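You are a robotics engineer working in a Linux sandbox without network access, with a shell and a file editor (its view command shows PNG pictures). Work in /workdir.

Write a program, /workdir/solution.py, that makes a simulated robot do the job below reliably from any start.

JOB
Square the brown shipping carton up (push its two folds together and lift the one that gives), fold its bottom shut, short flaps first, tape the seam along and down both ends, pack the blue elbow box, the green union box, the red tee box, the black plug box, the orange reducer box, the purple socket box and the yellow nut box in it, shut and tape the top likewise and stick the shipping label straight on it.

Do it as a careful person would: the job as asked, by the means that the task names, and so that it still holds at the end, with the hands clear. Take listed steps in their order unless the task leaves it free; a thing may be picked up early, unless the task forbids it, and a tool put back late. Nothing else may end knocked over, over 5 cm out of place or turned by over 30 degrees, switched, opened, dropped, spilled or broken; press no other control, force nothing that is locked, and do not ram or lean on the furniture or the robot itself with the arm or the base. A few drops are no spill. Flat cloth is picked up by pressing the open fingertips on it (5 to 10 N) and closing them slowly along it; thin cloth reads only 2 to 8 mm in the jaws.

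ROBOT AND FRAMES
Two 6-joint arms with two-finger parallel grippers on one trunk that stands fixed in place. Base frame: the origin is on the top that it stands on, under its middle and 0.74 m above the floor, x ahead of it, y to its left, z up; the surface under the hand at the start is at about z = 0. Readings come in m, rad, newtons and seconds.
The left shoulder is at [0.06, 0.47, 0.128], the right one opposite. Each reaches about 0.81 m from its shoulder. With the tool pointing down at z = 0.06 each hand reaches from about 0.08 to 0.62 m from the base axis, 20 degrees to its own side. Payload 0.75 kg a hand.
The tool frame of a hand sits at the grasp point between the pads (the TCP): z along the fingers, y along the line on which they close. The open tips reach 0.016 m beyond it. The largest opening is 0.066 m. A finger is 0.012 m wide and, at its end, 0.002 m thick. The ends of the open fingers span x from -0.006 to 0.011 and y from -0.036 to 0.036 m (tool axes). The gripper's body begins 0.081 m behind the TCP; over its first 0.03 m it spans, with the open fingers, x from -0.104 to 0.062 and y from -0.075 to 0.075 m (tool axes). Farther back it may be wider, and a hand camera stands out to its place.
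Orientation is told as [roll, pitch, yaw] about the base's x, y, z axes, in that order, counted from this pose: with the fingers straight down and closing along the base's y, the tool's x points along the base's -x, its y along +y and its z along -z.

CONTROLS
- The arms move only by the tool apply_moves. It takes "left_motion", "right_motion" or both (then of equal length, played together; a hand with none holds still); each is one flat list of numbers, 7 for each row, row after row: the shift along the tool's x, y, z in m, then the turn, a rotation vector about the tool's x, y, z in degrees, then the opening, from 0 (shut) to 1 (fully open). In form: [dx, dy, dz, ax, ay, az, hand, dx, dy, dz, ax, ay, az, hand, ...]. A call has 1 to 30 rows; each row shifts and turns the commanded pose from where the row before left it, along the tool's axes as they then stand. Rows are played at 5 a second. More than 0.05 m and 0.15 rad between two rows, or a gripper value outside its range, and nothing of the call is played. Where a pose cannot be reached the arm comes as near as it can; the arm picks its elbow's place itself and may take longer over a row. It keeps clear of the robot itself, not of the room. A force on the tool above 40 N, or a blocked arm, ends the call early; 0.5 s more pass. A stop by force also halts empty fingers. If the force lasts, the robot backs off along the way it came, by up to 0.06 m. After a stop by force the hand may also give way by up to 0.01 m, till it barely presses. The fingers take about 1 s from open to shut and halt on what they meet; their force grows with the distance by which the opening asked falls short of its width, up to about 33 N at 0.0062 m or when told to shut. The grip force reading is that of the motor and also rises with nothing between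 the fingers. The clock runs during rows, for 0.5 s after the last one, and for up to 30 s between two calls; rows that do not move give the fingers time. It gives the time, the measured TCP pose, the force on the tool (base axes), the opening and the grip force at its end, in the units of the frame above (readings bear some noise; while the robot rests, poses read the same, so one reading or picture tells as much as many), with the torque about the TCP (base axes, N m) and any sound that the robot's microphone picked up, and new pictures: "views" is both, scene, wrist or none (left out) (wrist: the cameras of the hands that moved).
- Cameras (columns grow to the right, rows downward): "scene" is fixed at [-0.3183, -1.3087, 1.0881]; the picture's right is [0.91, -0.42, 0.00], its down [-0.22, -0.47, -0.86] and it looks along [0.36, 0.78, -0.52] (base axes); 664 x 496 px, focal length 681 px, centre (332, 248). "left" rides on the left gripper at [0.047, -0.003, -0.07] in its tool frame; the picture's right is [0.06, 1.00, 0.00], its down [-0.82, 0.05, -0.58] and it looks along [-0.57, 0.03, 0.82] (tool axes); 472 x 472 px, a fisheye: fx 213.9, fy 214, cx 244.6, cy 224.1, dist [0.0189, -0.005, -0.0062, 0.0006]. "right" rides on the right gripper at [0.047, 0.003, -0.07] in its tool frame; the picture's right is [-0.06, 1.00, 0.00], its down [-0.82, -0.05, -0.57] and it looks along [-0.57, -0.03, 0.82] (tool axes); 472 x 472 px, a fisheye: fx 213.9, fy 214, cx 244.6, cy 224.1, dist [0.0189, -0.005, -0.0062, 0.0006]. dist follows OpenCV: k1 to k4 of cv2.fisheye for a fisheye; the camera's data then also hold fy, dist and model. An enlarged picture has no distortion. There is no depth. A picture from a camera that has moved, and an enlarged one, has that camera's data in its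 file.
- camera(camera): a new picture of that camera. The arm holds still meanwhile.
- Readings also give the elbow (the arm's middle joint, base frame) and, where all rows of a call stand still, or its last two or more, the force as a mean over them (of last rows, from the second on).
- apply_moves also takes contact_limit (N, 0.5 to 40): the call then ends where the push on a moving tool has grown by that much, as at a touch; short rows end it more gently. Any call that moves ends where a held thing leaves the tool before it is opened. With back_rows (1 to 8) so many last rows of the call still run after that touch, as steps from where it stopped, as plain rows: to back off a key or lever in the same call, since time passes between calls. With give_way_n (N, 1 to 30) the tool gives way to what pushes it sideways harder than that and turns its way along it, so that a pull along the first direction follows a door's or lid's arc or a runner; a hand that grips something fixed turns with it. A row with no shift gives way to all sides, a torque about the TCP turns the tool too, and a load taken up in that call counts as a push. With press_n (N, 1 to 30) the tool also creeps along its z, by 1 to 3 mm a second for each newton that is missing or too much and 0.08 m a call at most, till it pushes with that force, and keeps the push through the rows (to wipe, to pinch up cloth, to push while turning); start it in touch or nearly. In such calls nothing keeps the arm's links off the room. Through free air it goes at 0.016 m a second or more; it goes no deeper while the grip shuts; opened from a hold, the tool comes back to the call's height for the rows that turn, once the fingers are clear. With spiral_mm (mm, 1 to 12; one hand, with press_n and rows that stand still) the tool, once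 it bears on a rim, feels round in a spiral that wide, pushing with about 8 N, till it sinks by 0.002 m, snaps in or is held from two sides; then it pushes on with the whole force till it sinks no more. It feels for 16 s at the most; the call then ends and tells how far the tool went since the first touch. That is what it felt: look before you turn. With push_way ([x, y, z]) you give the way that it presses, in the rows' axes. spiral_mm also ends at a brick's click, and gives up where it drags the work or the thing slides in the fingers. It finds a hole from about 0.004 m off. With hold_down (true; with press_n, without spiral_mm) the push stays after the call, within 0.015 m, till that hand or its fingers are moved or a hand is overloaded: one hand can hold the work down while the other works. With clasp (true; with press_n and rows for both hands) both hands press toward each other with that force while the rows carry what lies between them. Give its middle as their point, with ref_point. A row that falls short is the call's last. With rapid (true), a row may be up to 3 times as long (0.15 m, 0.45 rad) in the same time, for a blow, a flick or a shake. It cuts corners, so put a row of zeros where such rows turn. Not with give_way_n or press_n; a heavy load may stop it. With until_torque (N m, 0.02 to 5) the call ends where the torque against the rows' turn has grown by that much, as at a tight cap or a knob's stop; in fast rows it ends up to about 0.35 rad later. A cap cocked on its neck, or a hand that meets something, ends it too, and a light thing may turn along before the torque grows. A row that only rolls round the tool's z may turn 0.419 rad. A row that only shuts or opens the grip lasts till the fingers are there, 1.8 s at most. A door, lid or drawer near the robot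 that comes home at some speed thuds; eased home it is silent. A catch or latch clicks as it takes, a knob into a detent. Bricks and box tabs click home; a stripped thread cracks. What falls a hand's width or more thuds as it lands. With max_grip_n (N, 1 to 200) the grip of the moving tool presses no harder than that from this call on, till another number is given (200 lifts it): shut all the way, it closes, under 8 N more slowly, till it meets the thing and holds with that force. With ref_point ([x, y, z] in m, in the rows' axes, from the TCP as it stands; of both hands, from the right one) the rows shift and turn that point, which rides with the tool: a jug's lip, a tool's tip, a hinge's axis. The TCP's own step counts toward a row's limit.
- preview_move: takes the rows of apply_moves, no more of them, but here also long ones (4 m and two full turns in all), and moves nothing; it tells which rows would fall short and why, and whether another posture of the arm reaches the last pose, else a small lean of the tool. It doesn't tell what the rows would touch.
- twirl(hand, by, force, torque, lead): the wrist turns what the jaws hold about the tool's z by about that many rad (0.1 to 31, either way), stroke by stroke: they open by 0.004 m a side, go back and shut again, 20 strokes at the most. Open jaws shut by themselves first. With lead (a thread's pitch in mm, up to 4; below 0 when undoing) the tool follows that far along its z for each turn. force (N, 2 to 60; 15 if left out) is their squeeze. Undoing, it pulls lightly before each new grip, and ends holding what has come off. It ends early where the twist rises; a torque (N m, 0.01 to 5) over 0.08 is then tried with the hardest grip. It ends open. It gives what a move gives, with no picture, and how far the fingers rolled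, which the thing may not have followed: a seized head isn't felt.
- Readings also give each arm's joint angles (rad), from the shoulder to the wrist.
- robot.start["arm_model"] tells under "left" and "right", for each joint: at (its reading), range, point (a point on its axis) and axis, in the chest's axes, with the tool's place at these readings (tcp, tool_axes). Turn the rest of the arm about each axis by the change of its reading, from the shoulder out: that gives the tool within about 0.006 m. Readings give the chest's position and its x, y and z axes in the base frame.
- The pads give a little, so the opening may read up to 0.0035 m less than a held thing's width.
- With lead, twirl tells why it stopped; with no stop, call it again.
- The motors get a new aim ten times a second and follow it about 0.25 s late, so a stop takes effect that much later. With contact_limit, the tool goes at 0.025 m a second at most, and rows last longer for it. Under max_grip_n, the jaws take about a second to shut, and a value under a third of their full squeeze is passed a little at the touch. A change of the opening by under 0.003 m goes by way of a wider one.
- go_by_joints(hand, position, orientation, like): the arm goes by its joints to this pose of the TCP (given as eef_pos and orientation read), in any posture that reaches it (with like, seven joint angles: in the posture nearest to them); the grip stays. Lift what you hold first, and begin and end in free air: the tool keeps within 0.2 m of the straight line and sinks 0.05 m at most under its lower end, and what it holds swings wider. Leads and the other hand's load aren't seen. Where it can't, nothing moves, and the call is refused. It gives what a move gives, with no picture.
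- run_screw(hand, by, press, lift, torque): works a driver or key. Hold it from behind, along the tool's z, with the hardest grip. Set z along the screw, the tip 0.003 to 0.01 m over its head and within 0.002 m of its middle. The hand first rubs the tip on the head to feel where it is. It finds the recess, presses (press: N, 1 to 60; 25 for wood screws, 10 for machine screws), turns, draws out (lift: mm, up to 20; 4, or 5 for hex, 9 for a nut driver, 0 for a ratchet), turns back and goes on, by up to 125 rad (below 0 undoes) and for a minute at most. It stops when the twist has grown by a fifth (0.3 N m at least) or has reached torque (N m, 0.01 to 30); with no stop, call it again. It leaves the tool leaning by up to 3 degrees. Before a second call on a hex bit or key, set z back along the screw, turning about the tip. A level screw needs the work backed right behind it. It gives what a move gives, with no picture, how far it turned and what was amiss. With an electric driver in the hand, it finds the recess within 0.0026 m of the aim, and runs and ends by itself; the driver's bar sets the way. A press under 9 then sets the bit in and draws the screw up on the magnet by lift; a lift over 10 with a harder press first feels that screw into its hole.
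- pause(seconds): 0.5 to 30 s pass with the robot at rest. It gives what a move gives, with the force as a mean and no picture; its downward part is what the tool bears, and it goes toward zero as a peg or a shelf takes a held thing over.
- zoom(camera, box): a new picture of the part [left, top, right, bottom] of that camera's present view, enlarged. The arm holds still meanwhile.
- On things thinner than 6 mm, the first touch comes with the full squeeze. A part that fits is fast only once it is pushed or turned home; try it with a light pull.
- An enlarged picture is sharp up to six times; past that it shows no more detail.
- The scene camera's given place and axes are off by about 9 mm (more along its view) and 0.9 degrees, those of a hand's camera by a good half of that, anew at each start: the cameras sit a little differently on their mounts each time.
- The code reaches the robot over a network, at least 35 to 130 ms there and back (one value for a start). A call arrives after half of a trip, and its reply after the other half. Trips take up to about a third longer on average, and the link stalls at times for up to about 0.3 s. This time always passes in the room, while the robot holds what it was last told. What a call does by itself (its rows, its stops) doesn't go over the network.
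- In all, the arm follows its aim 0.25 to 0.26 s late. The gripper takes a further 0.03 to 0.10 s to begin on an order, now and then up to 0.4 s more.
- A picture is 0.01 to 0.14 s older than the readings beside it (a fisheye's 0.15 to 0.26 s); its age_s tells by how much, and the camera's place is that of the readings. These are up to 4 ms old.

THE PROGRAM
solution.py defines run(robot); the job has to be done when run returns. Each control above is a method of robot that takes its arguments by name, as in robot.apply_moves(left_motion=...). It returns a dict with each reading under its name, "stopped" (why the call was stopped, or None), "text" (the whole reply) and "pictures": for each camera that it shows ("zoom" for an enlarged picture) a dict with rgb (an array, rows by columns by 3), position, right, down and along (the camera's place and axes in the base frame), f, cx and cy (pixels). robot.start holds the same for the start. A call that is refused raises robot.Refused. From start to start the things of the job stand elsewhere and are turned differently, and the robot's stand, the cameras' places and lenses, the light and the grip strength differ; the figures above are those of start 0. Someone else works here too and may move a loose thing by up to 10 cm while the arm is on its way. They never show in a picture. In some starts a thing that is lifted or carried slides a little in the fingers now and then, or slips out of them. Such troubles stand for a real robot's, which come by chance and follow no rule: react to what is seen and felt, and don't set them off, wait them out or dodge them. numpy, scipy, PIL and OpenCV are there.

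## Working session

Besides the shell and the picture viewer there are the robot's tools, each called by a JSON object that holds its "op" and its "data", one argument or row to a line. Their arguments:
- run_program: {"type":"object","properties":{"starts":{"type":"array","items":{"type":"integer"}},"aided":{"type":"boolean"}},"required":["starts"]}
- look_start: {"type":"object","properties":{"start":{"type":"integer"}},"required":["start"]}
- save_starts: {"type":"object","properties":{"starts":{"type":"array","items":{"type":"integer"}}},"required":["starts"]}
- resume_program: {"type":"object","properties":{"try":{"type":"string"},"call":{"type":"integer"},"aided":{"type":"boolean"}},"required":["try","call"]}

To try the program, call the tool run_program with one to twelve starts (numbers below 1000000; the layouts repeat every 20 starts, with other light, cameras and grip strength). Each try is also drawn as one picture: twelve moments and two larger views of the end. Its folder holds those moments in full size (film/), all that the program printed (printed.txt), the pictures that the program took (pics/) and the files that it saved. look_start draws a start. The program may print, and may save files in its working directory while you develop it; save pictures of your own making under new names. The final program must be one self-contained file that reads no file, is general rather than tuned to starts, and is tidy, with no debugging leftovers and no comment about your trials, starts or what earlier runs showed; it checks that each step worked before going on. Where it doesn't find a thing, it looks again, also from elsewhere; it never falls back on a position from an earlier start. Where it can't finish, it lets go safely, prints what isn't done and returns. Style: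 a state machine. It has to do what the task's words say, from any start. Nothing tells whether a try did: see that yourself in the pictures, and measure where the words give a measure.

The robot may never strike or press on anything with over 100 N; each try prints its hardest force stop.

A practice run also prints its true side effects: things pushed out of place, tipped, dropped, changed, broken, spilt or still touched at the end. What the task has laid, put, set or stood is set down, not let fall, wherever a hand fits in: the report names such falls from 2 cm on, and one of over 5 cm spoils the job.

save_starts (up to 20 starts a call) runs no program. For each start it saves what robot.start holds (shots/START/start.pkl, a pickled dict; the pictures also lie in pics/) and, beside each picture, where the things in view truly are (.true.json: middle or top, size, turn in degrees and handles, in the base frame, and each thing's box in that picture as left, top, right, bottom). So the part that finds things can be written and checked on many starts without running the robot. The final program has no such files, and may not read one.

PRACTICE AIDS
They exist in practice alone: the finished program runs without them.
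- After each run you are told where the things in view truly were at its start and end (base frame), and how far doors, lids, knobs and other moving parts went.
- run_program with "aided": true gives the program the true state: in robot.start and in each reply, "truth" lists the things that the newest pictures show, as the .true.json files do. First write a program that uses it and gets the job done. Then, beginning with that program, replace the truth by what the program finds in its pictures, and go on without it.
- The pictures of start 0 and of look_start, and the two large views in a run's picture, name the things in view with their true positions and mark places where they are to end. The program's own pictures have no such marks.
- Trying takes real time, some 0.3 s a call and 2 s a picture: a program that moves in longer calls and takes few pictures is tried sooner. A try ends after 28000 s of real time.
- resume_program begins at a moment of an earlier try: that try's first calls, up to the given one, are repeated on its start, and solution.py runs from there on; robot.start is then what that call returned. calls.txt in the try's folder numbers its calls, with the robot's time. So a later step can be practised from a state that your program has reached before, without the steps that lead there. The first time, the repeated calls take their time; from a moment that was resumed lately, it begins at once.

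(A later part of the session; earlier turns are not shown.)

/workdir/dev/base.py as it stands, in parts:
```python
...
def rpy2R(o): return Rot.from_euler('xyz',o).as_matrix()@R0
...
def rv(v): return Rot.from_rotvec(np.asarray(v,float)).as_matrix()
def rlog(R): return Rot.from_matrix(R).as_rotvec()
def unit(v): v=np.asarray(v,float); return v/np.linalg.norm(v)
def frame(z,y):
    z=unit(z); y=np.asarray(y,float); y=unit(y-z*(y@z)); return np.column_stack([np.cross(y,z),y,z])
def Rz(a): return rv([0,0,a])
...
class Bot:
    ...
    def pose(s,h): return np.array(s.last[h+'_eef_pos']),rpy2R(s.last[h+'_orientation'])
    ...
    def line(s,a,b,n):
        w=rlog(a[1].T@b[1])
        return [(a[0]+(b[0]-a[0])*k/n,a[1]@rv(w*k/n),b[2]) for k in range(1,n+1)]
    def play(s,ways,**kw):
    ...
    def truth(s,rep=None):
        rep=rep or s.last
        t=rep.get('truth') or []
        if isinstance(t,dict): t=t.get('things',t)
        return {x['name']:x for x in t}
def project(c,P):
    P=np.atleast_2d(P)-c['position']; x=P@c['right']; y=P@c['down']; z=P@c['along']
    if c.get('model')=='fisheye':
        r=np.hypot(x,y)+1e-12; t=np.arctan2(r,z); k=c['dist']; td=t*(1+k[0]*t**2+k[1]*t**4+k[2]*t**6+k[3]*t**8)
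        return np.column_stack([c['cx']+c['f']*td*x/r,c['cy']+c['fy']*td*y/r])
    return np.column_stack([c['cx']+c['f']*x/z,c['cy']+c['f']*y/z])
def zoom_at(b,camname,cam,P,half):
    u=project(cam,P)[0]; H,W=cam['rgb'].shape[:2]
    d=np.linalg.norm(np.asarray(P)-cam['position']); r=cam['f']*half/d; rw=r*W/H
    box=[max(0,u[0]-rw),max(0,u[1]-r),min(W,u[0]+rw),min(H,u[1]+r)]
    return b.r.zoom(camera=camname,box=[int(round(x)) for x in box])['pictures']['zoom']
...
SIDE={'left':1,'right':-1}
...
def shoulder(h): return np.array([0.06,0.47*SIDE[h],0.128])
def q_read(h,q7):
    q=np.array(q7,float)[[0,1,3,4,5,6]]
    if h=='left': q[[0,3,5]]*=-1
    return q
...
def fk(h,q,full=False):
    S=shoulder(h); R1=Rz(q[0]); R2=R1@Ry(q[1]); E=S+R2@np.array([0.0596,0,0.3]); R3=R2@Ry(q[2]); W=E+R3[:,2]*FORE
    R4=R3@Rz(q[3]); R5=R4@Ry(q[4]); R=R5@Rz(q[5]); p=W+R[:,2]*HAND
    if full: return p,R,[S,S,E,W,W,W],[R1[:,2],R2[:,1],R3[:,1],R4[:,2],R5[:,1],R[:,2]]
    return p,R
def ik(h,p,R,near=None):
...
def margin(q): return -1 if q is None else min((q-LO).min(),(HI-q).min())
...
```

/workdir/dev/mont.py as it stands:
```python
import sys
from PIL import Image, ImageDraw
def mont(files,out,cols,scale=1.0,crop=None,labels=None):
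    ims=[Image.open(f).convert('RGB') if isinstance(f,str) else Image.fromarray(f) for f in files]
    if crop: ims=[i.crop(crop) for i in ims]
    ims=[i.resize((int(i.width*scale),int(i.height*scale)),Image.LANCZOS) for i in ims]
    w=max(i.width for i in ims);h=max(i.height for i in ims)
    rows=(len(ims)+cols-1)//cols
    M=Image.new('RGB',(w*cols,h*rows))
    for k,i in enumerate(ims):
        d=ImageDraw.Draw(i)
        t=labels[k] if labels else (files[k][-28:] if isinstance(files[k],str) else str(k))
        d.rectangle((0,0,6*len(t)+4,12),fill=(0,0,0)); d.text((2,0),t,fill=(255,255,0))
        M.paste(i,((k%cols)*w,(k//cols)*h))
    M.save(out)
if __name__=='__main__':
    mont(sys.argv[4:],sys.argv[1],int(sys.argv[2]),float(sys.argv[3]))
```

{"op": "run_program", "data": {
  "starts": [12,7,14],
  "aided": true
}}

```text
start 12: the program ran to its end; ended at 180 s after 171 calls; force stops 0; side effects: none; picture: runs/005_start12/film.png
truly, at the start (base frame, m): brown shipping carton middle [0.364, 0.108, 0.002], turned -90.0 degrees; blue elbow box middle [0.27, 0.538, 0.018], turned -24.0 degrees; brown shipping carton inside top [0.319, 0.108, 0.079], turned -90.0 degrees; green union box middle [0.252, 0.298, 0.018], turned -36.0 degrees; red tee box middle [0.488, 0.435, 0.018], turned -62.0 degrees; black plug box middle [0.423, 0.347, 0.018], turned -146.0 degrees; orange reducer box middle [0.14, 0.148, 0.018], turned -14.0 degrees; purple socket box middle [0.256, 0.4, 0.018], turned 43.0 degrees; yellow nut box middle [0.599, 0.293, 0.018], turned 71.0 degrees; shipping label middle [0.307, -0.234, 0.075], turned -88.0 degrees; red tape gun middle [0.329, -0.403, 0.029], turned 11.0 degrees; label feeder middle [0.333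, -0.233, 0.038], turned -88.0 degrees; orange t-shirt middle [0.23, -0.793, 0.026]; brown shipping carton left wall middle [0.364, 0.143, 0.008], turned to 2.0 degrees (shut 90.0, open 0.0); brown shipping carton left bottom flap middle [0.279, 0.143, 0.008], turned to 0.0 degrees (shut 90.0, open 0.0); brown shipping carton right top flap middle [0.45, -0.076, 0.004], turned to -0.0 degrees (shut 90.0, open 0.0)
truly, at the end (base frame, m): blue elbow box middle [0.27, 0.538, 0.018], turned -24.0 degrees; brown shipping carton inside top [0.319, 0.108, 0.079], turned -90.0 degrees; green union box middle [0.252, 0.298, 0.018], turned -36.0 degrees; red tee box middle [0.488, 0.435, 0.018], turned -62.0 degrees; black plug box middle [0.423, 0.347, 0.018], turned -146.0 degrees; orange reducer box middle [0.14, 0.148, 0.018], turned -14.0 degrees; purple socket box middle [0.256, 0.4, 0.018], turned 43.0 degrees; yellow nut box middle [0.599, 0.293, 0.018], turned 71.0 degrees; shipping label middle [0.307, -0.234, 0.075], turned -88.0 degrees; red tape gun middle [0.329, -0.403, 0.029], turned 11.0 degrees; label feeder middle [0.333, -0.233, 0.038], turned -88.0 degrees; orange t-shirt middle [0.23, -0.793, 0.026]; brown shipping carton left bottom flap middle [0.279, 0.143, 0.008], turned to 0.0 degrees (shut 90.0, open 0.0); brown shipping carton left wall middle [0.364, 0.143, 0.008], turned to 2.0 degrees (shut 90.0, open 0.0)
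truly, parts that move: brown shipping carton left wall turns from 90 (shut) to 0 (open) degrees: 2 at the start, 2 to 2 on the way, 2 at the end; brown shipping carton left bottom flap turns from 90 (shut) to 0 (open) degrees: 0 at the start, 0 to 0 on the way, 0 at the end; brown shipping carton right top flap turns from 90 (shut) to 0 (open) degrees: -0 at the start, -0 to -0 on the way, -0 at the end; brown shipping carton right bottom flap turns from 90 (shut) to 0 (open) degrees: -0 at the start, -0 to -0 on the way, -0 at the end; brown shipping carton back bottom flap turns from 90 (shut) to 0 (open) degrees: 0 at the start, 0 to 0 on the way, 0 at the end; brown shipping carton back wall turns from 90 (shut) to 0 (open) degrees: 178 at the start, 178 to 178 on the way, 178 at the end; brown shipping carton front bottom flap turns from 90 (shut) to 0 (open) degrees: 0 at the start, 0 to 0 on the way, 0 at the end; brown shipping carton back top flap turns from 90 (shut) to 0 (open) degrees: 0 at the start, 0 to 0 on the way, 0 at the end

start 7: the program ran to its end; ended at 183 s after 171 calls; force stops 0; side effects: none; picture: runs/005_start7/film.png
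truly, at the start (base frame, m): brown shipping carton middle [0.316, 0.112, 0.002], turned -82.0 degrees; blue elbow box middle [0.144, 0.215, 0.018], turned -134.0 degrees; brown shipping carton inside top [0.272, 0.105, 0.079], turned -82.0 degrees; green union box middle [0.438, 0.267, 0.018], turned -160.0 degrees; red tee box middle [0.499, 0.354, 0.018], turned 154.0 degrees; black plug box middle [0.404, 0.491, 0.018], turned 49.0 degrees; orange reducer box middle [0.1, 0.298, 0.018], turned -158.0 degrees; purple socket box middle [0.275, 0.377, 0.018], turned 20.0 degrees; yellow nut box middle [0.305, 0.284, 0.018], turned -18.0 degrees; shipping label middle [0.214, -0.229, 0.075], turned -85.0 degrees; red tape gun middle [0.377, -0.402, 0.029], turned 4.0 degrees; label feeder middle [0.24, -0.227, 0.038], turned -85.0 degrees; brown shipping carton left wall middle [0.312, 0.146, 0.008], turned to 2.0 degrees (shut 90.0, open 0.0); brown shipping carton left bottom flap middle [0.228, 0.135, 0.008], turned to 0.0 degrees (shut 90.0, open 0.0); brown shipping carton left top flap middle [0.396, 0.158, 0.008], turned to 0.0 degrees (shut 90.0, open 0.0); brown shipping carton front bottom flap middle [0.229, 0.099, 0.002], turned to 0.0 degrees (shut 90.0, open 0.0)
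truly, at the end (base frame, m): brown shipping carton middle [0.316, 0.112, 0.002], turned -82.0 degrees; blue elbow box middle [0.144, 0.215, 0.018], turned -134.0 degrees; brown shipping carton inside top [0.272, 0.105, 0.079], turned -82.0 degrees; green union box middle [0.438, 0.267, 0.018], turned -160.0 degrees; red tee box middle [0.499, 0.354, 0.018], turned 154.0 degrees; black plug box middle [0.404, 0.491, 0.018], turned 49.0 degrees; orange reducer box middle [0.1, 0.298, 0.018], turned -158.0 degrees; purple socket box middle [0.275, 0.377, 0.018], turned 20.0 degrees; yellow nut box middle [0.305, 0.284, 0.018], turned -18.0 degrees; shipping label middle [0.214, -0.229, 0.075], turned -85.0 degrees; red tape gun middle [0.377, -0.402, 0.029], turned 4.0 degrees; label feeder middle [0.24, -0.227, 0.038], turned -85.0 degrees; orange t-shirt middle [0.23, -0.793, 0.026]; brown shipping carton left wall middle [0.312, 0.146, 0.008], turned to 2.0 degrees (shut 90.0, open 0.0); brown shipping carton left top flap middle [0.396, 0.158, 0.008], turned to 0.0 degrees (shut 90.0, open 0.0); brown shipping carton left bottom flap middle [0.228, 0.135, 0.008], turned to 0.0 degrees (shut 90.0, open 0.0)
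truly, parts that move: brown shipping carton left wall turns from 90 (shut) to 0 (open) degrees: 2 at the start, 2 to 2 on the way, 2 at the end; brown shipping carton left bottom flap turns from 90 (shut) to 0 (open) degrees: 0 at the start, 0 to 0 on the way, 0 at the end; brown shipping carton left top flap turns from 90 (shut) to 0 (open) degrees: 0 at the start, 0 to 0 on the way, 0 at the end; brown shipping carton front bottom flap turns from 90 (shut) to 0 (open) degrees: 0 at the start, 0 to 0 on the way, 0 at the end; brown shipping carton right bottom flap turns from 90 (shut) to 0 (open) degrees: -0 at the start, -0 to -0 on the way, -0 at the end; brown shipping carton right wall turns from 90 (shut) to 0 (open) degrees: 2 at the start, 2 to 2 on the way, 2 at the end; brown shipping carton back bottom flap turns from 90 (shut) to 0 (open) degrees: 0 at the start, 0 to 0 on the way, 0 at the end; brown shipping carton back wall turns from 90 (shut) to 0 (open) degrees: 178 at the start, 178 to 178 on the way, 178 at the end

start 14: the program ran to its end; ended at 186 s after 171 calls; force stops 0; side effects: none; picture: runs/005_start14/film.png
truly, at the start (base frame, m): brown shipping carton middle [0.33, 0.108, 0.002], turned -102.0 degrees; blue elbow box middle [0.161, 0.129, 0.018], turned -179.0 degrees; brown shipping carton inside top [0.287, 0.117, 0.079], turned -102.0 degrees; green union box middle [0.256, 0.29, 0.018], turned 177.0 degrees; red tee box middle [0.39, 0.277, 0.018], turned -81.0 degrees; black plug box middle [0.586, 0.236, 0.018], turned -11.0 degrees; orange reducer box middle [0.268, 0.365, 0.018], turned -14.0 degrees; purple socket box middle [0.3, 0.467, 0.018], turned 109.0 degrees; yellow nut box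 middle [0.385, 0.37, 0.018], turned 141.0 degrees; shipping label middle [0.343, -0.231, 0.075], turned -89.0 degrees; red tape gun middle [0.343, -0.409, 0.029], turned 3.0 degrees; label feeder middle [0.369, -0.231, 0.038], turned -89.0 degrees; orange t-shirt middle [0.23, -0.793, 0.026]; brown shipping carton left bottom flap middle [0.255, 0.16, 0.008], turned to 0.0 degrees (shut 90.0, open 0.0); brown shipping carton left wall middle [0.338, 0.142, 0.008], turned to 2.0 degrees (shut 90.0, open 0.0); brown shipping carton front bottom flap middle [0.244, 0.127, 0.002], turned to 0.0 degrees (shut 90.0, open 0.0)
truly, at the end (base frame, m): blue elbow box middle [0.161, 0.129, 0.018], turned -179.0 degrees; brown shipping carton inside top [0.287, 0.117, 0.079], turned -102.0 degrees; green union box middle [0.256, 0.29, 0.018], turned 177.0 degrees; red tee box middle [0.39, 0.277, 0.018], turned -81.0 degrees; black plug box middle [0.586, 0.236, 0.018], turned -11.0 degrees; orange reducer box middle [0.268, 0.365, 0.018], turned -14.0 degrees; purple socket box middle [0.3, 0.467, 0.018], turned 109.0 degrees; yellow nut box middle [0.385, 0.37, 0.018], turned 141.0 degrees; shipping label middle [0.343, -0.231, 0.075], turned -89.0 degrees; red tape gun middle [0.343, -0.409, 0.029], turned 3.0 degrees; label feeder middle [0.369, -0.231, 0.038], turned -89.0 degrees; brown shipping carton left bottom flap middle [0.255, 0.16, 0.008], turned to 0.0 degrees (shut 90.0, open 0.0); orange t-shirt middle [0.23, -0.793, 0.026]; brown shipping carton left wall middle [0.338, 0.142, 0.008], turned to 2.0 degrees (shut 90.0, open 0.0)
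truly, parts that move: brown shipping carton left bottom flap turns from 90 (shut) to 0 (open) degrees: 0 at the start, 0 to 0 on the way, 0 at the end; brown shipping carton left wall turns from 90 (shut) to 0 (open) degrees: 2 at the start, 2 to 2 on the way, 2 at the end; brown shipping carton front bottom flap turns from 90 (shut) to 0 (open) degrees: 0 at the start, 0 to 0 on the way, 0 at the end; brown shipping carton back bottom flap turns from 90 (shut) to 0 (open) degrees: 0 at the start, 0 to 0 on the way, 0 at the end; brown shipping carton right bottom flap turns from 90 (shut) to 0 (open) degrees: -0 at the start, -0 to -0 on the way, -0 at the end; brown shipping carton back wall turns from 90 (shut) to 0 (open) degrees: 178 at the start, 178 to 178 on the way, 178 at the end; brown shipping carton right wall turns from 90 (shut) to 0 (open) degrees: 2 at the start, 2 to 2 on the way, 2 at the end; brown shipping carton back top flap turns from 90 (shut) to 0 (open) degrees: 0 at the start, 0 to 0 on the way, 0 at the end
```

```bash
cd /workdir; cat > dev/a1.py <<'E'
import sys; sys.path.insert(0,'/workdir/dev')
from base import *
for st in (12,7,14):
    log,pics,tr=pickle.load(open(f'/workdir/runs/005_start{st}/cal.pkl','rb'))
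    for H in SIDE:
        out=[]
        for j in range(6):
            X=[];Y=[]
            for h,q0,q1,r in log:
                if h!=H or abs(q1[j]-q0[j])<0.035: continue
                qm=q_read(h,r[h+'_joint angles'])
                X.append([1,np.sign(q1[j]-q0[j])]); Y.append(qm[j]-q1[j])
            X=np.array(X);Y=np.array(Y)*1000; c=np.linalg.lstsq(X,Y,rcond=None)[0]
            out.append('%5.1f %5.1f (%.1f)'%(c[0],c[1],np.std(Y-X@c)))
        print(st,H[0],' | '.join(out))
log,pics,tr=pickle.load(open(f'/workdir/runs/005_start12/cal.pkl','rb'))
for h,q0,q1,r in log[:18]:
    qm=q_read(h,r[h+'_joint angles']); print(((q1-q0)*1000).round(),((qm-q1)*1000).round(),q1[1:3].round(2))
E
python3 dev/a1.py
```

```text
12 l   0.1  -4.4 (2.1) |  16.4 -16.3 (4.4) |   5.9  -9.9 (2.5) |  -0.1  -6.0 (4.4) |   1.3  -5.1 (3.1) |   0.5  -3.7 (4.7)
12 r   0.2  -3.8 (1.7) |  19.1 -18.9 (4.5) |   6.9  -9.6 (3.0) |  -1.2  -3.8 (4.1) |   0.3  -5.3 (3.3) |  -0.8  -4.3 (3.2)
7 l   0.1  -4.1 (2.6) |  16.3 -14.6 (5.9) |   5.8  -8.1 (5.1) |   1.3  -5.8 (3.0) |   1.6  -6.5 (4.3) |   1.3  -6.2 (3.3)
7 r  -0.0  -3.9 (4.0) |  15.7 -18.2 (8.5) |   6.0 -10.7 (5.1) |  -1.1  -7.2 (7.9) |   0.9  -4.0 (4.3) |   1.2  -4.4 (6.1)
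14 l  -0.3  -4.2 (2.7) |  15.9 -14.9 (5.5) |   7.9  -9.3 (9.1) |   2.9  -4.7 (4.0) |  -0.3  -6.6 (4.9) |   0.6  -4.3 (3.8)
14 r  -1.1  -3.3 (3.9) |  15.3 -14.9 (6.6) |   5.9  -9.6 (4.6) |  -0.1  -3.7 (5.2) |   2.1  -5.9 (4.6) |  -1.6  -3.4 (4.6)
[-86. -48.  79. -84.  90.  79.] [ 3. 26. -1. 10. -4. -5.] [-0.16  2.23]
[ 127.   11. -116.   53. -137.  -47.] [-6. 13. 14.  4.  5. -2.] [-0.15  2.12]
[-89.  12.  65.  76.  77.  14.] [ 6.  4. -7. -0. -3. -2.] [-0.13  2.18]
[ 88. -76.  60.  84. -80.  83.] [-6. 38. -5.  1.  9. -8.] [-0.01  1.82]
[-119.  115.  -91. -131.  118.  -52.] [ 5. -4. 20.  5. -5.  4.] [0.1  1.72]
[  0. -64.  69.  -2.   4.  -0.] [ 5. 37. -5.  1.  2.  4.] [0.04 1.79]
[-92.  80. -68. -94.  98.  97.] [ 4.  3. 19.  0. -9. -7.] [0.29 1.65]
[  48. -110.   34.   59.  -66.  -49.] [ -0.  40.   1. -10.  -1.   7.] [0.18 1.68]
[  2.  -4.  60.   4.   7. -92.] [-2. 40. -2. -2. -2. -0.] [0.18 1.74]
[-75. -75.  62. -80. -96. -85.] [ 5. 33. -3. -1.  7.  4.] [-0.21  2.03]
[119.  37. -34.  33.  63. 134.] [-6. -4. 20. -6. -3. -4.] [-0.18  1.99]
[-91.  64.   8.  79.  70. -17.] [  5.  -3.  10. -12.  -5.  -1.] [-0.11  2.  ]
[ 83. -61. -79. -94. -65. -64.] [-1. 42. 15.  6.  8.  4.] [0.25 1.03]
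[-120.   31.   45.  130.   19.   30.] [ 5.  8. -4. -5. -3. -7.] [0.28 1.08]
[-0.  5.  6. -5. 15. 82.] [ 3.  3.  1.  3. -6. -2.] [0.29 1.08]
[-99. -57. -58. -95. -85.  91.] [  1.  35.  16.   5.  10. -10.] [0.05 1.82]
[ 147.   96.   20.   54.   51. -128.] [-5. -2.  3.  1. -6. -2.] [0.15 1.84]
[  2. -65.  13.  73. -15.  86.] [-2. 39. -3. -4.  7. -7.] [0.08 1.86]
```

```bash
cd /workdir; cat > dev/a2.py <<'E'
import sys; sys.path.insert(0,'/workdir/dev')
from base import *
from mont import mont
from scipy.optimize import least_squares
from scipy.ndimage import map_coordinates, gaussian_filter
def segs(tr):
    T={t['name']:t for t in tr}; c=T['brown shipping carton']; R=Rz(c['yaw']*D); o=np.array([*c['centre'][:2],0])
    S=[]
    def poly(P,closed=True):
        for i in range(len(P)): S.append((P[i],P[(i+1)%len(P)],np.mean(P,0)))
    poly([o+R@np.array(p) for p in [(-0.11,-0.124,0.006),(0.26,-0.124,0.009),(0.26,0.124,0.009),(-0.11,0.124,0.006)]])
    B=[]
    for n,t in T.items():
        if n.endswith('box'):
            B.append(np.array([np.array(t['centre'])+Rz(t['yaw']*D)@(np.array([i,j,k])*[0.03,0.021,0.018]) for i in(-1,1) for j in(-1,1) for k in (-1,1)]))
    return S,B
def moved(c,x):
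    d=dict(c); R=rv(x[:3]); d['position']=c['position']+x[3:6]
    for k in('right','down','along'): d[k]=R@c[k]
    return d
def samples(c,S,B):
    P=[];Tn=[];Cn=[]
    S=list(S)
    for b in B:
        uv=project(c,b); hull=cv2.convexHull(uv.astype('f4'),returnPoints=False)[:,0]
        for i in range(len(hull)): S.append((b[hull[i]],b[hull[(i+1)%len(hull)]],b.mean(0)))
    for a,b,m in S:
        n=max(2,int(np.linalg.norm(b-a)/0.012))
        for t in (np.arange(n)+0.5)/n: P.append(a+(b-a)*t); Tn.append(unit(b-a)); Cn.append(m)
    return np.array(P),np.array(Tn),np.array(Cn)
def fit(c,S,B):
    rgb=c['rgb'].astype('f4'); sat=(rgb.max(2)-rgb.min(2))
    rb=np.abs(rgb[...,0]-rgb[...,2]-np.median((rgb[...,0]-rgb[...,2])[rgb.min(2)>130]))
    f=gaussian_filter(rb,0.7); val=cv2.erode((rgb.max(2)>60).astype('u1'),np.ones((5,5)))
    x=np.zeros(6)
    for w in (25,20,12,8,5,3,3):
        d=moved(c,x); P,Tn,Cn=samples(d,S,B); u=project(d,P); t=project(d,P+Tn*0.001)-u; t/=np.linalg.norm(t,axis=1)[:,None]; n=np.c_[t[:,1],-t[:,0]]
        n*=np.sign(((u-project(d,Cn))*n).sum(1))[:,None]
        s=np.arange(-w,w+.01,0.25); q=u[:,None]+n[:,None]*s[None,:,None]-0.5
        pr=map_coordinates(f,[q[...,1],q[...,0]],order=1); ok=map_coordinates(val,[q[...,1],q[...,0]],order=0)
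        g=-np.gradient(pr,axis=1)*4*ok; k=g.argmax(1); good=(g.max(1)>7)&(k>0)&(k<len(s)-1)
        tg=u+n*s[k][:,None]
        r=least_squares(lambda y:np.r_[((project(moved(c,y),P[good])-tg[good])*n[good]).sum(1),y[3:]*30],x,loss='cauchy',f_scale=max(0.5,w/5),x_scale=[1,1,1,.3,.3,.3]); x=r.x
    return x,np.median(np.abs(r.fun)),good.sum(),np.linalg.inv(r.jac.T@r.jac)*0.25
if __name__=='__main__':
    res={};ims=[]
    for st in (12,7,14):
        log,pics,tr=pickle.load(open(f'/workdir/runs/005_start{st}/cal.pkl','rb')); S,B=segs(tr); res[st]=[]
        for i,(h,r,c) in enumerate(pics):
            x,e,n,cov=fit(c,S,B); res[st].append((h,r,{k:v for k,v in c.items() if k!='rgb'},x,e,n,cov))
            p=np.array(r[h+'_eef_pos']); tcp=c['position']+x[3:]+rv(x[:3])@(p-c['position'])-p
            R=rpy2R(r[h+'_orientation'])
            if st==12: print(st,h[0],'rot(tool)',np.degrees(R.T@x[:3]).round(1),'rot',np.degrees(x[:3]).round(1),'tcp',(tcp*1000).round(),'e %.2f'%e,n,'sd',(np.sqrt(np.diag(cov))[3:]*1000).round(1))
            if st==12 and i%5==0:
                im=c['rgb'].copy()
                for cc,col in((c,(255,0,0)),(moved(c,x),(0,255,0))):
                    for u in project(cc,samples(cc,S,B)[0]): cv2.circle(im,(int(u[0]),int(u[1])),1,col,-1)
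                ims.append(im)
    mont(ims,'/workdir/tmp/m1.png',3,1.0); pickle.dump(res,open('/workdir/tmp/pnp.pkl','wb'))
E
python3 dev/a2.py
```

```text
12 r rot(tool) [1.8 0.6 2.8] rot [-0.3 -0.7 -3.2] tcp [-5. -8. -2.] e 0.28 58 sd [3.7 1.1 1.7]
12 r rot(tool) [-0.1  0.7  2.2] rot [ 0.4  0.7 -2.2] tcp [ 10. -14. -11.] e 0.35 74 sd [0.5 0.7 1.5]
12 r rot(tool) [-1.2  0.4  1.7] rot [-0.3  1.8 -1. ] tcp [  1.  -3. -10.] e 0.50 115 sd [0.9 0.2 0.4]
12 r rot(tool) [-2.4  0.3  2.9] rot [ 1.8  3.2 -1.2] tcp [  0. -20. -22.] e 0.45 113 sd [1.1 0.5 1.1]
12 r rot(tool) [-0.6  1.   2.6] rot [ 0.2  1.3 -2.5] tcp [ 11. -10.  -9.] e 0.47 126 sd [1.1 0.9 0.6]
12 r rot(tool) [0.7 2.5 1.9] rot [-0.1  3.3 -0.1] tcp [  3.  -9. -10.] e 0.37 112 sd [0.5 0.5 0.5]
12 r rot(tool) [-3.9  1.3  2.7] rot [-1.3  4.3 -2. ] tcp [ 12. -25.   7.] e 0.28 78 sd [0.6 0.5 0.9]
12 r rot(tool) [6.6 9.1 5.2] rot [ 1.7 12.1 -1.8] tcp [ 29. -19. -21.] e 0.44 59 sd [5.6 1.  1.5]
12 r rot(tool) [-0.6  0.8  2.2] rot [ 0.   0.7 -2.3] tcp [10. -9. -6.] e 0.41 111 sd [0.6 0.5 0.8]
12 r rot(tool) [-1.2  1.8  2.1] rot [ 0.3  3.  -0.1] tcp [  7. -11. -11.] e 0.40 127 sd [0.6 0.7 0.8]
12 r rot(tool) [-0.1  1.9  1.6] rot [-1.2  1.8 -1.2] tcp [  5. -14. -11.] e 0.27 89 sd [1.  1.  0.8]
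12 r rot(tool) [-1.3 -0.2  0.6] rot [1.  1.1 0.1] tcp [ -9. -41. -19.] e 0.55 99 sd [1.3 1.2 1.4]
12 r rot(tool) [1.  2.  1.8] rot [1.3 2.5 0.5] tcp [ -3.  -5. -13.] e 0.61 110 sd [1.5 1.  0.5]
12 r rot(tool) [-0.9  0.7  1.4] rot [ 0.1  1.5 -1.1] tcp [  3.  -9. -12.] e 0.58 89 sd [0.6 1.1 0.6]
12 l rot(tool) [ 5.2  2.3 -0. ] rot [-1.3  5.5  0.5] tcp [ 7. -3. 10.] e 0.33 110 sd [1.  0.8 0.9]
12 l rot(tool) [-4.3  0.6 -3. ] rot [1.  4.7 2.2] tcp [15.  2.  0.] e 0.52 118 sd [0.9 1.2 0.8]
12 l rot(tool) [2.  6.1 0.2] rot [0.5 6.3 0.9] tcp [ 8. -1. 17.] e 0.41 106 sd [0.9 0.7 1.2]
12 l rot(tool) [-1.5  4.6 -2.6] rot [0.1 5.4 0.9] tcp [15. -2.  4.] e 0.33 108 sd [0.9 1.2 0.6]
12 l rot(tool) [ 4.5 -0.8 -2. ] rot [-2.9  4.1  0.4] tcp [ 7. -2. 10.] e 0.28 98 sd [1.8 0.8 0.8]
12 l rot(tool) [ 0.2  5.4 -2. ] rot [-0.5  5.7 -0.1] tcp [19. -5. 14.] e 0.28 132 sd [2.  1.2 1.6]
12 l rot(tool) [-1.1  4.5 -2.5] rot [1.1 4.6 2.4] tcp [9. 2. 6.] e 0.44 76 sd [0.4 0.5 0.7]
12 l rot(tool) [ 3.2  3.9 -1.8] rot [-1.5  5.1  0.9] tcp [12. -6.  8.] e 0.40 91 sd [0.9 1.  0.6]
12 l rot(tool) [ 1.4  4.  -0.6] rot [-2.4  3.3  1.2] tcp [8. 0. 3.] e 0.29 122 sd [0.7 0.5 0.3]
12 l rot(tool) [-1.2  4.5 -3.7] rot [-0.3  5.8  0.8] tcp [19. -5.  9.] e 0.33 112 sd [1.5 1.2 1. ]
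12 l rot(tool) [-5.3 -0.7 -3.5] rot [0.5 6.3 1. ] tcp [16.  8.  8.] e 0.47 128 sd [1.7 0.8 1.5]
12 l rot(tool) [ 0.9  2.5 -5.1] rot [-1.5  5.3  1.5] tcp [27. -6. 10.] e 0.40 82 sd [1.9 1.3 0.7]
12 l rot(tool) [-2.  -1.5 -4.4] rot [0.1 4.1 3. ] tcp [17.  8. -0.] e 0.51 126 sd [1.1 0.6 1.1]
12 l rot(tool) [ 0.8  5.2 -1.6] rot [-0.5  5.2  1.6] tcp [ 9. -3.  3.] e 0.43 92 sd [0.7 0.9 0.6]
```

View /workdir/tmp/m1.png

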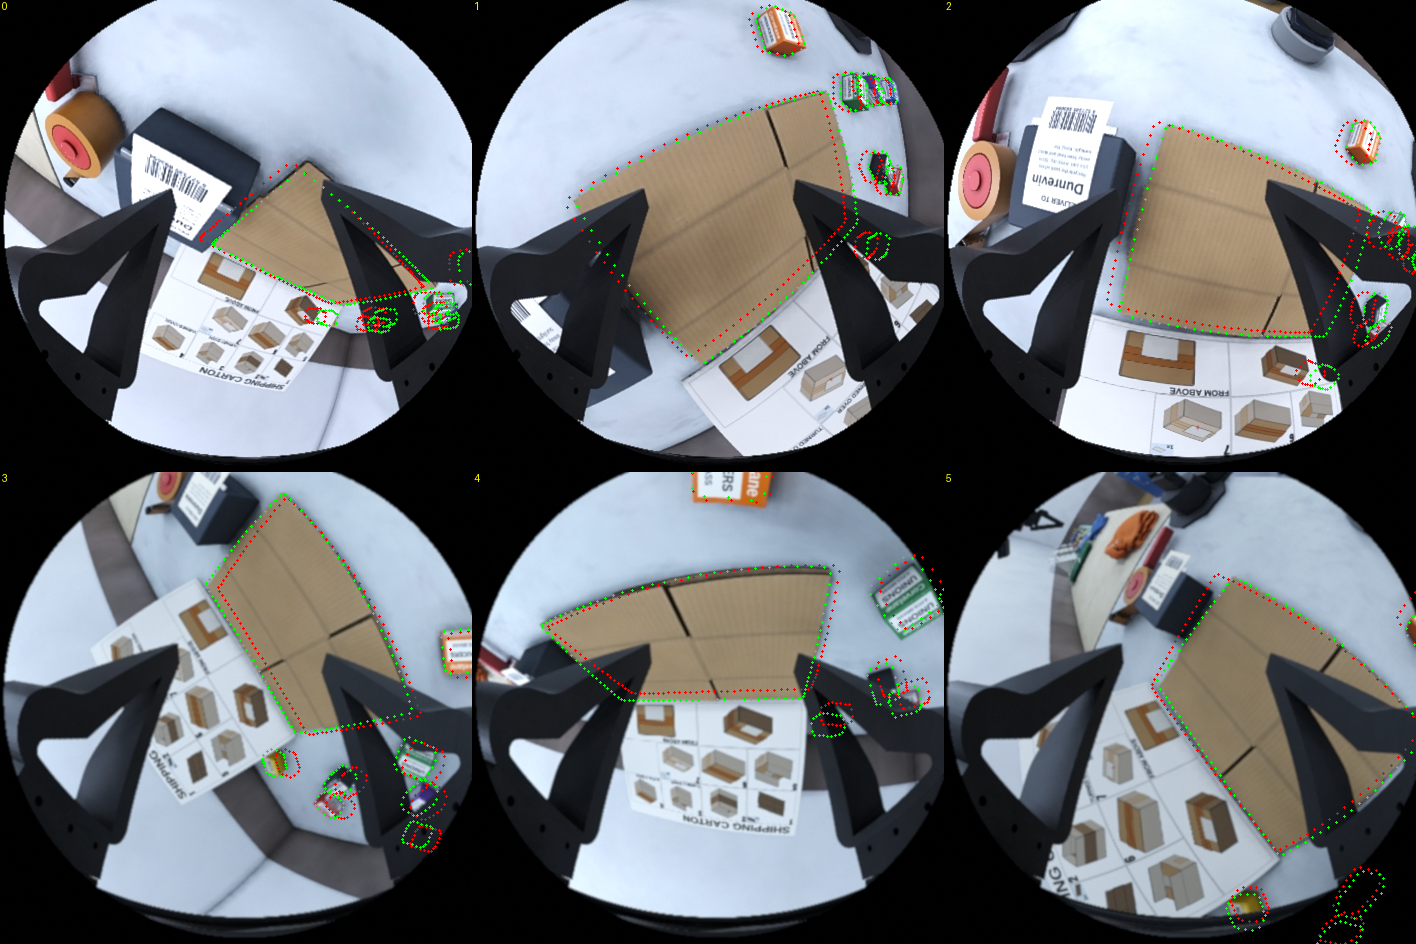

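```bash
cd /workdir; cat > dev/a3.py <<'E'
import sys; sys.path.insert(0,'/workdir/dev')
from base import *
from scipy.optimize import least_squares
res=pickle.load(open('/workdir/tmp/pnp.pkl','rb'))
def torques(h,q):
    p,R,pts,ax=fk(h,q,True); S,E,W=pts[0],pts[2],pts[3]
    ms=[(0.8,(S+E)/2,1),(0.7,(E+W)/2,2),(0.9,W+R@np.array([-0.01,0,0.08]),5)]
    return np.array([sum(np.cross(c-pts[j],[0,0,-9.81*m])@ax[j] for m,c,l in ms if l>=j) for j in range(6)])
def build(h,r,c,x):
    q=q_read(h,r[h+'_joint angles']); p,R=np.array(r[h+'_eef_pos']),rpy2R(r[h+'_orientation']); q=ik(h,p,R,q)
    Rc=np.c_[c['right'],c['down'],c['along']]
    return dict(h=h,q=q,tau=torques(h,q),mp=R.T@(c['position']-p),mR=R.T@Rc,P=c['position']+x[3:],Rc=rv(x[:3])@Rc)
for mode in ('off','off+base','off+flex'):
  print(mode)
  for st in res:
    for H in SIDE:
        L=[build(h,r,c,x) for h,r,c,x,e,n,cov in res[st] if h==H and n>70]
        def f(y,prior=True):
            o=[]
            for d in L:
                q=d['q']+y[:6]
                if 'flex' in mode: q=q+y[12:18]*np.tanh(d['tau']/0.05)
                p,R=fk(H,q)
                if 'base' in mode: Rb=rv(y[12:15]); p=shoulder(H)+Rb@(p-shoulder(H))+y[15:18]*0.3; R=Rb@R
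                P=p+R@(d['mp']+y[6:9]); Rc=R@rv(y[9:12])@d['mR']
                o+= [*((P-d['P'])/0.004),*(rlog(Rc@d['Rc'].T)/0.012)]
            return np.r_[o,y[:6]/0.06,y[6:9]/0.004,y[9:12]/0.01,y[12:]/0.04] if prior else np.array(o).reshape(-1,6)
        r=least_squares(f,np.zeros(18),loss='cauchy',f_scale=1.5); y=r.x; e=f(y,False)
        print(st,H[0],len(L),'off',np.degrees(y[:6]).round(1),'mount',(y[6:9]*1000).round(),np.degrees(y[9:12]).round(1),'x',np.degrees(y[12:]).round(1) if mode!='off' else '','res mm %.1f deg %.2f'%(np.median(np.linalg.norm(e[:,:3],axis=1))*4,np.median(np.linalg.norm(e[:,3:],axis=1))*0.69))
E
python3 dev/a3.py
```

```text
off
12 l 14 off [ 2.7  2.  -2.  -4.9  1.6  1.5] mount [-6. -4. -8.] [-0.4  0.7  0.1] x  res mm 8.6 deg 1.03
12 r 12 off [-1.1 -0.6  1.   0.7  1.1  0.6] mount [-2. -6.  9.] [-0.4  0.1  0.1] x  res mm 5.8 deg 1.26
7 l 14 off [ 0.5  1.  -0.9 -1.1  1.  -0.3] mount [-10.  -0.  10.] [ 0.1 -0.1 -0. ] x  res mm 4.4 deg 0.85
7 r 14 off [-0.8 -1.5  2.3  0.9 -1.9  0.4] mount [ 1. -0.  3.] [-0.1  0.5  0. ] x  res mm 8.9 deg 1.26
14 l 14 off [ 0.2  1.3 -1.4  0.6  1.2 -0.6] mount [ 6. -2. -6.] [0.2 0.3 0. ] x  res mm 3.5 deg 0.71
14 r 13 off [-0.6 -2.   1.6  0.7  0.3  2.4] mount [-5. -2.  7.] [ 0.6 -0.1  0.1] x  res mm 7.0 deg 0.91
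off+base
12 l 14 off [ 0.9  1.7 -0.6 -3.3  0.7  0.5] mount [-2. -4.  0.] [-0.2 -0.3  0.1] x [-0.7  2.2  0.4  1.2  0.5  3.2] res mm 5.3 deg 0.62
12 r 12 off [-0.4 -0.6  0.8 -0.7  1.6  1.4] mount [-1. -3.  1.] [0.1 0.3 0.1] x [ 1.8  0.8 -0.2  0.6  0.4 -3.3] res mm 4.5 deg 0.59
7 l 14 off [ 0.5 -0.6 -0.2 -1.   0.7 -0.1] mount [-10.  -1.  12.] [-0.  -0.1  0. ] x [ 0.9  1.1  0.2 -0.1 -0.5  0.7] res mm 4.3 deg 0.76
7 r 14 off [ 0.6 -0.9  0.5 -0.2 -0.5  2.5] mount [1. 2. 2.] [-0.1  0.2  0. ] x [ 0.9  0.2  0.3  1.7 -1.2 -2.4] res mm 7.3 deg 0.74
14 l 14 off [ 0.1 -0.1 -0.5  0.9  0.4 -0.3] mount [ 6. -2. -4.] [0.2 0.2 0. ] x [ 0.7  1.3  0.   0.1 -0.2  1.2] res mm 3.1 deg 0.37
14 r 13 off [-0.2 -2.8  1.2  0.1  0.9  2.6] mount [-2. -1.  0.] [ 0.6 -0.2  0.1] x [ 0.1  0.9 -0.1  0.6  0.4 -2.2] res mm 5.2 deg 0.64
off+flex
12 l 14 off [ 2.7  1.4 -1.3 -4.7  1.5  2. ] mount [-5. -4. -9.] [-0.3  0.9  0.1] x [-0.   0.6 -0.6 -0.1  0.   1.3] res mm 8.5 deg 0.91
12 r 12 off [-1.  -0.2  0.9  0.5  0.5  0.7] mount [-1. -5.  4.] [-0.4  0.1  0.1] x [-0.  -0.1  0.4 -0.4 -0.3 -1.4] res mm 5.3 deg 0.94
7 l 14 off [ 0.5  0.7 -0.6 -1.2  0.9 -0.2] mount [-9. -1. 10.] [0.2 0.  0. ] x [ 0.   0.3 -0.3  0.2  0.3  0.5] res mm 4.8 deg 0.79
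7 r 14 off [-0.8 -1.   1.8  1.1 -0.9  0.5] mount [ 0. -0.  2.] [0.1 0.4 0. ] x [-0.  -0.4  0.7  0.2 -1.5 -0.2] res mm 8.8 deg 0.81
14 l 14 off [ 0.2  0.8 -1.1  0.4  1.4 -0.5] mount [ 6. -2. -5.] [0.2 0.3 0. ] x [-0.   0.4 -0.5  0.2  0.   0.7] res mm 3.6 deg 0.66
14 r 13 off [-0.6 -1.4  1.1  0.7  0.4  2.3] mount [-5. -2.  7.] [ 0.6 -0.   0.1] x [-0.  -0.6  0.5  0.3 -0.3  0. ] res mm 6.2 deg 0.81
```

```bash
cd /workdir; cat > dev/a1.py <<'E'
import sys; sys.path.insert(0,'/workdir/dev')
from base import *
def torques(h,q):
    p,R,pts,ax=fk(h,q,True); S,E,W=pts[0],pts[2],pts[3]
    ms=[(0.8,(S+E)/2,1),(0.7,(E+W)/2,2),(0.9,W+R@np.array([-0.01,0,0.08]),5)]
    return np.array([sum(np.cross(c-pts[j],[0,0,-9.81*m])@ax[j] for m,c,l in ms if l>=j) for j in range(6)])
for j in range(6):
  for sg in (1,-1):
    X=[];Y=[]
    for st in (12,7,14):
        log,pics,tr=pickle.load(open(f'/workdir/runs/005_start{st}/cal.pkl','rb'))
        for h,q0,q1,r in log:
            if (q1[j]-q0[j])*sg<0.045: continue
            qm=q_read(h,r[h+'_joint angles']); t=torques(h,q1)
            X.append([1,t[j] if j in(1,2) else abs(t[j])]); Y.append(qm[j]-q1[j])
    X=np.array(X);Y=np.array(Y)*1000; w=np.ones(len(Y))
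    for it in range(10):
        c=np.linalg.lstsq(X*w[:,None],Y*w,rcond=None)[0]; e=Y-X@c; w=1/np.sqrt(1+(e/3)**2)
    print(j,sg,c.round(2),'tau range',X[:,1].min().round(2),X[:,1].max().round(2),'mad %.1f'%np.median(abs(e)),'med',np.median(Y).round(1))
E
python3 dev/a1.py
```

```text
0 1 [-4.04  0.  ] tau range 0.0 0.0 mad 1.4 med -4.1
0 -1 [3.83 0.  ] tau range 0.0 0.0 mad 1.8 med 3.7
1 1 [-4.31  0.99] tau range 1.77 7.98 mad 1.7 med 0.4
1 -1 [11.09  4.71] tau range 1.26 7.5 mad 1.8 med 33.1
2 1 [-6.54  0.83] tau range 2.64 4.16 mad 2.2 med -3.6
2 -1 [1.18 3.81] tau range 3.06 4.24 mad 2.6 med 15.7
3 1 [-3.59 -9.97] tau range 0.0 0.59 mad 3.3 med -5.5
3 -1 [4.93 3.74] tau range 0.0 0.57 mad 3.4 med 5.4
4 1 [-5.56  6.58] tau range 0.0 0.5 mad 2.4 med -4.3
4 -1 [5.84 6.57] tau range 0.0 0.58 mad 2.6 med 7.1
5 1 [ -4.29 -10.99] tau range 0.0 0.07 mad 2.7 med -4.7
5 -1 [4.07 0.88] tau range 0.0 0.07 mad 2.7 med 4.0
```

```bash
cd /workdir
cat >> dev/base.py <<'E'
Z=np.array([0,0,1.])
def torques(h,q):
    p,R,pts,ax=fk(h,q,True); S,E,W=pts[0],pts[2],pts[3]
    ms=[(0.8,(S+E)/2,1),(0.7,(E+W)/2,2),(0.9,W+R@np.array([-0.01,0,0.08]),5)]
    return np.array([sum(np.cross(c-pts[j],[0,0,-9.81*m])@ax[j] for m,c,l in ms if l>=j) for j in range(6)])
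def lag(h,q,way):
    t=torques(h,q)
    pos=np.array([-4,-4.3+t[1],-6.5+0.83*t[2],-5,-5.5+6*t[4],-4.5]); neg=np.array([4,11.1+4.7*t[1],1.2+3.8*t[2],5,5.8+6*t[4],4.2])
    return (pos*(1+way)+neg*(1-way))/2000
class Bot2(Bot):
    def __init__(s,robot):
        Bot.__init__(s,robot); s.des={h:list(s.cmd[h]) for h in SIDE}
        s.q={h:ik(h,*s.pose(h),q_read(h,s.last[h+'_joint angles'])) for h in SIDE}; s.way={h:np.zeros(6) for h in SIDE}
        s.log=open('log.txt','w'); s.sc=robot.start['pictures'].get('scene')
    def say(s,*a): print(*a,file=s.log,flush=True)
    def mv(s,step=0.025,turn=0.1,kw={},**t):
        N=max(len(w) for w in t.values()); out={h:[] for h in t}
        for i in range(N):
            T={}
            for h,w in t.items():
                c=s.des[h]; v=list(w[i]) if i<len(w) else []; v+=[None]*(3-len(v))
                T[h]=[c[0] if v[0] is None else np.asarray(v[0],float),c[1] if v[1] is None else v[1],c[2] if v[2] is None else v[2]]
            n=max(max(int(np.ceil(np.linalg.norm(T[h][0]-s.des[h][0])/step-1e-6)),int(np.ceil(np.linalg.norm(rlog(s.des[h][1].T@T[h][1]))/turn-1e-6)),1) for h in T)
            for h in T:
                for p,R,g in s.line(s.des[h],T[h],n):
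                    q=ik(h,p,R,s.q[h])
                    if margin(q)<0.04: raise RuntimeError(f'ik {h} {p} {q}')
                    s.way[h]=np.clip(s.way[h]+(q-s.q[h])/0.002,-1,1); s.q[h]=q
                    out[h].append((*fk(h,q-lag(h,q,s.way[h])),g))
                s.des[h]=T[h]
        r=s.play(out,**kw)
        if r['stopped']:
            for h in t:
                s.des[h][:2]=s.pose(h); s.q[h]=ik(h,*s.pose(h),s.q[h]); s.way[h][:]=0
        return r
    def hop(s,h,p,R,like=None):
        q=ik(h,p,R,like); assert margin(q)>0.04,(h,p,q)
        s.way[h]=np.clip((q-s.q[h])/0.002,-1,1); s.q[h]=q
        s.jump(h,*fk(h,q-lag(h,q,s.way[h])),q); s.des[h][:2]=np.array(p,float),R
    def err(s,h): return s.pose(h)[0]-s.des[h][0]
    def sh(s,tag=''):
        s.say(tag,' | '.join('%s e%s F%s w%.1f'%(h[0],(s.err(h)*1000).round(),np.round(s.last[h+'_contact_force']),s.last[h+'_width']*1000) for h in SIDE))
    def st(s,tag='',cam='scene'):
        r=s.r.camera(camera=cam); T=s.truth(r); c=T.get('brown shipping carton')
        s.say(tag,'#%s'%s.r._n,c and (c['centre'],c['yaw'],c['tilt']),' '.join('%s=%d'%(n[22:].replace(' flap','').replace('bottom','B').replace('top','T').replace('wall','W').replace(' ',''),t['now']) for n,t in sorted(T.items()) if 'now' in t))
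        s.T=T; return T
    def zm(s,P,half): return zoom_at(s,'scene',s.sc,P,half)
def tipR(lean_dir,lean,ydir):
    return frame(-Z*np.cos(lean)+unit(lean_dir)*np.sin(lean),ydir)
def tip(P,R): return P-R[:,2]*0.016
E
cat > dev/e2.py <<'E'
def run(robot):
    b=Bot2(robot); T=b.truth(); c=T['brown shipping carton']
    u=Rz(c['yaw']*D)@np.array([1.,0,0]); v=np.array([-u[1],u[0],0]); C0=np.array([*c['centre'][:2],0])
    A=C0-0.11*u; B=C0+0.11*u; C=C0+0.26*u
    RL=tipR(u,20*D,v); RR=tipR(-u,25*D,-v)
    b.hop('left',tip(A-0.015*u+0.08*Z,RL),RL); b.hop('right',tip(C+0.02*u+0.08*Z,RR),RR); b.sh()
    b.mv(left=[(tip(A-0.015*u+0.008*Z,RL),)],right=[(tip(C+0.02*u+0.004*Z,RR),)]); b.sh()
    b.mv(left=[(tip(A-0.009*u+0.008*Z,RL),)],right=[(tip(C+0.004*u+0.004*Z,RR),)],step=0.005); b.sh(); b.st()
    for d in (-0.003,-0.008,-0.013,-0.018):
        b.mv(right=[(tip(C+d*u+0.004*Z,RR),)],step=0.005); b.sh(d); b.st(d)
    for a in (5,10,20,35,50,70,90):
        P=B+0.132*(np.cos(a*D)*u+np.sin(a*D)*Z)
        b.mv(right=[(tip(P,RR),)],step=0.008); b.sh(a); b.st(a)
E
cat > dev/v.sh <<'E'
#!/bin/bash
# usage: v.sh cols scale sedrange [glob] : montage of last run's pics + log
R=$(ls -d /workdir/runs/* | sort -V | tail -1)
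python3 /workdir/dev/mont.py /workdir/tmp/m1.png $1 $2 $(ls $R/pics/${4:-*}.png | grep -v /000_ | sed -n "$3")
E
chmod +x dev/v.sh; cat dev/base.py dev/e2.py > solution.py
```

```text
(no output)
```

{"op": "run_program", "data": {
  "starts": [4],
  "aided": true
}}

```text
start 4: the program ran to its end; ended at 22 s after 27 calls; force stops 3, the hardest at 40 N; side effects: order carton right is still touched; order carton back is still touched; order carton left is still touched; picture: runs/006_start4/film.png
truly, at the start (base frame, m): brown shipping carton middle [0.308, 0.052, 0.002], turned -83.0 degrees; blue elbow box middle [0.357, 0.365, 0.018], turned 173.0 degrees; brown shipping carton inside top [0.263, 0.047, 0.079], turned -83.0 degrees; green union box middle [0.259, 0.45, 0.018], turned -59.0 degrees; red tee box middle [0.125, 0.249, 0.018], turned -162.0 degrees; black plug box middle [0.062, 0.328, 0.018], turned -2.0 degrees; orange reducer box middle [0.221, 0.338, 0.018], turned -26.0 degrees; purple socket box middle [0.484, 0.371, 0.018], turned -23.0 degrees; yellow nut box middle [0.349, 0.243, 0.018], turned 74.0 degrees; shipping label middle [0.102, -0.268, 0.075], turned -58.0 degrees; red tape gun middle [0.375, -0.471, 0.029], turned -7.0 degrees; label feeder middle [0.124, -0.254, 0.038], turned -58.0 degrees; brown shipping carton right wall middle [0.329, -0.132, 0.004], turned to 2.0 degrees (shut 90.0, open 0.0); brown shipping carton right top flap middle [0.413, -0.122, 0.004], turned to -0.0 degrees (shut 90.0, open 0.0); brown shipping carton right bottom flap middle [0.245, -0.141, 0.004], turned to -0.0 degrees (shut 90.0, open 0.0); brown shipping carton back wall middle [0.325, -0.097, 0.011],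 turned to 178.0 degrees (shut 90.0, open 0.0)
truly, at the end (base frame, m): brown shipping carton middle [0.319, 0.086, 0.039], turned -83.0 degrees; blue elbow box middle [0.357, 0.365, 0.018], turned 173.0 degrees; brown shipping carton inside top [0.272, 0.106, 0.111], turned -83.0 degrees; green union box middle [0.259, 0.45, 0.018], turned -59.0 degrees; red tee box middle [0.125, 0.249, 0.018], turned -162.0 degrees; black plug box middle [0.062, 0.328, 0.018], turned -2.0 degrees; orange reducer box middle [0.221, 0.338, 0.018], turned -26.0 degrees; purple socket box middle [0.484, 0.371, 0.018], turned -23.0 degrees; yellow nut box middle [0.352, 0.25, 0.018], turned 74.0 degrees; shipping label middle [0.102, -0.268, 0.075], turned -58.0 degrees; brown shipping carton left wall middle [0.315, 0.121, 0.033], turned to 2.1 degrees (shut 90.0, open 0.0); brown shipping carton right wall middle [0.341, -0.086, 0.104], turned to 2.1 degrees (shut 90.0, open 0.0); brown shipping carton left bottom flap middle [0.231, 0.111, 0.033], turned to 0.0 degrees (shut 90.0, open 0.0); brown shipping carton right top flap middle [0.425, -0.075, 0.104], turned to -0.0 degrees (shut 90.0, open 0.0); brown shipping carton left top flap middle [0.399, 0.132, 0.033], turned to 0.0 degrees (shut 90.0, open 0.0); brown shipping carton back wall middle [0.337, -0.051, 0.098], turned to 178.0 degrees (shut 90.0, open 0.0)
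truly, parts that move: brown shipping carton right wall turns from 90 (shut) to 0 (open) degrees: 2 at the start, 2 to 2.1 on the way, 2.1 at the end; brown shipping carton right top flap turns from 90 (shut) to 0 (open) degrees: -0 at the start, -0 to -0 on the way, -0 at the end; brown shipping carton right bottom flap turns from 90 (shut) to 0 (open) degrees: -0 at the start, -0 to -0 on the way, -0 at the end; brown shipping carton back wall turns from 90 (shut) to 0 (open) degrees: 178 at the start, 178 to 178 on the way, 178 at the end; brown shipping carton left wall turns from 90 (shut) to 0 (open) degrees: 2 at the start, 2 to 2.1 on the way, 2.1 at the end; brown shipping carton left bottom flap turns from 90 (shut) to 0 (open) degrees: 0 at the start, 0 to 0 on the way, 0 at the end; brown shipping carton left top flap turns from 90 (shut) to 0 (open) degrees: 0 at the start, 0 to 0 on the way, 0 at the end; brown shipping carton front bottom flap turns from 90 (shut) to 0 (open) degrees: 0 at the start, 0 to 0 on the way, 0 at the end
STOP stopped in row 5 (right hand): the force on the tool passed its limit at 40 N (the readings are from after the stop); the commanded pose is now the measured one
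STOP stopped in row 8 (right hand): the force on the tool passed its limit at 40 N (the readings are from after the stop); the commanded pose is now the measured one
STOP stopped in row 8 (right hand): the force on the tool passed its limit at 40 N (the readings are from after the stop); the commanded pose is now the measured one
```

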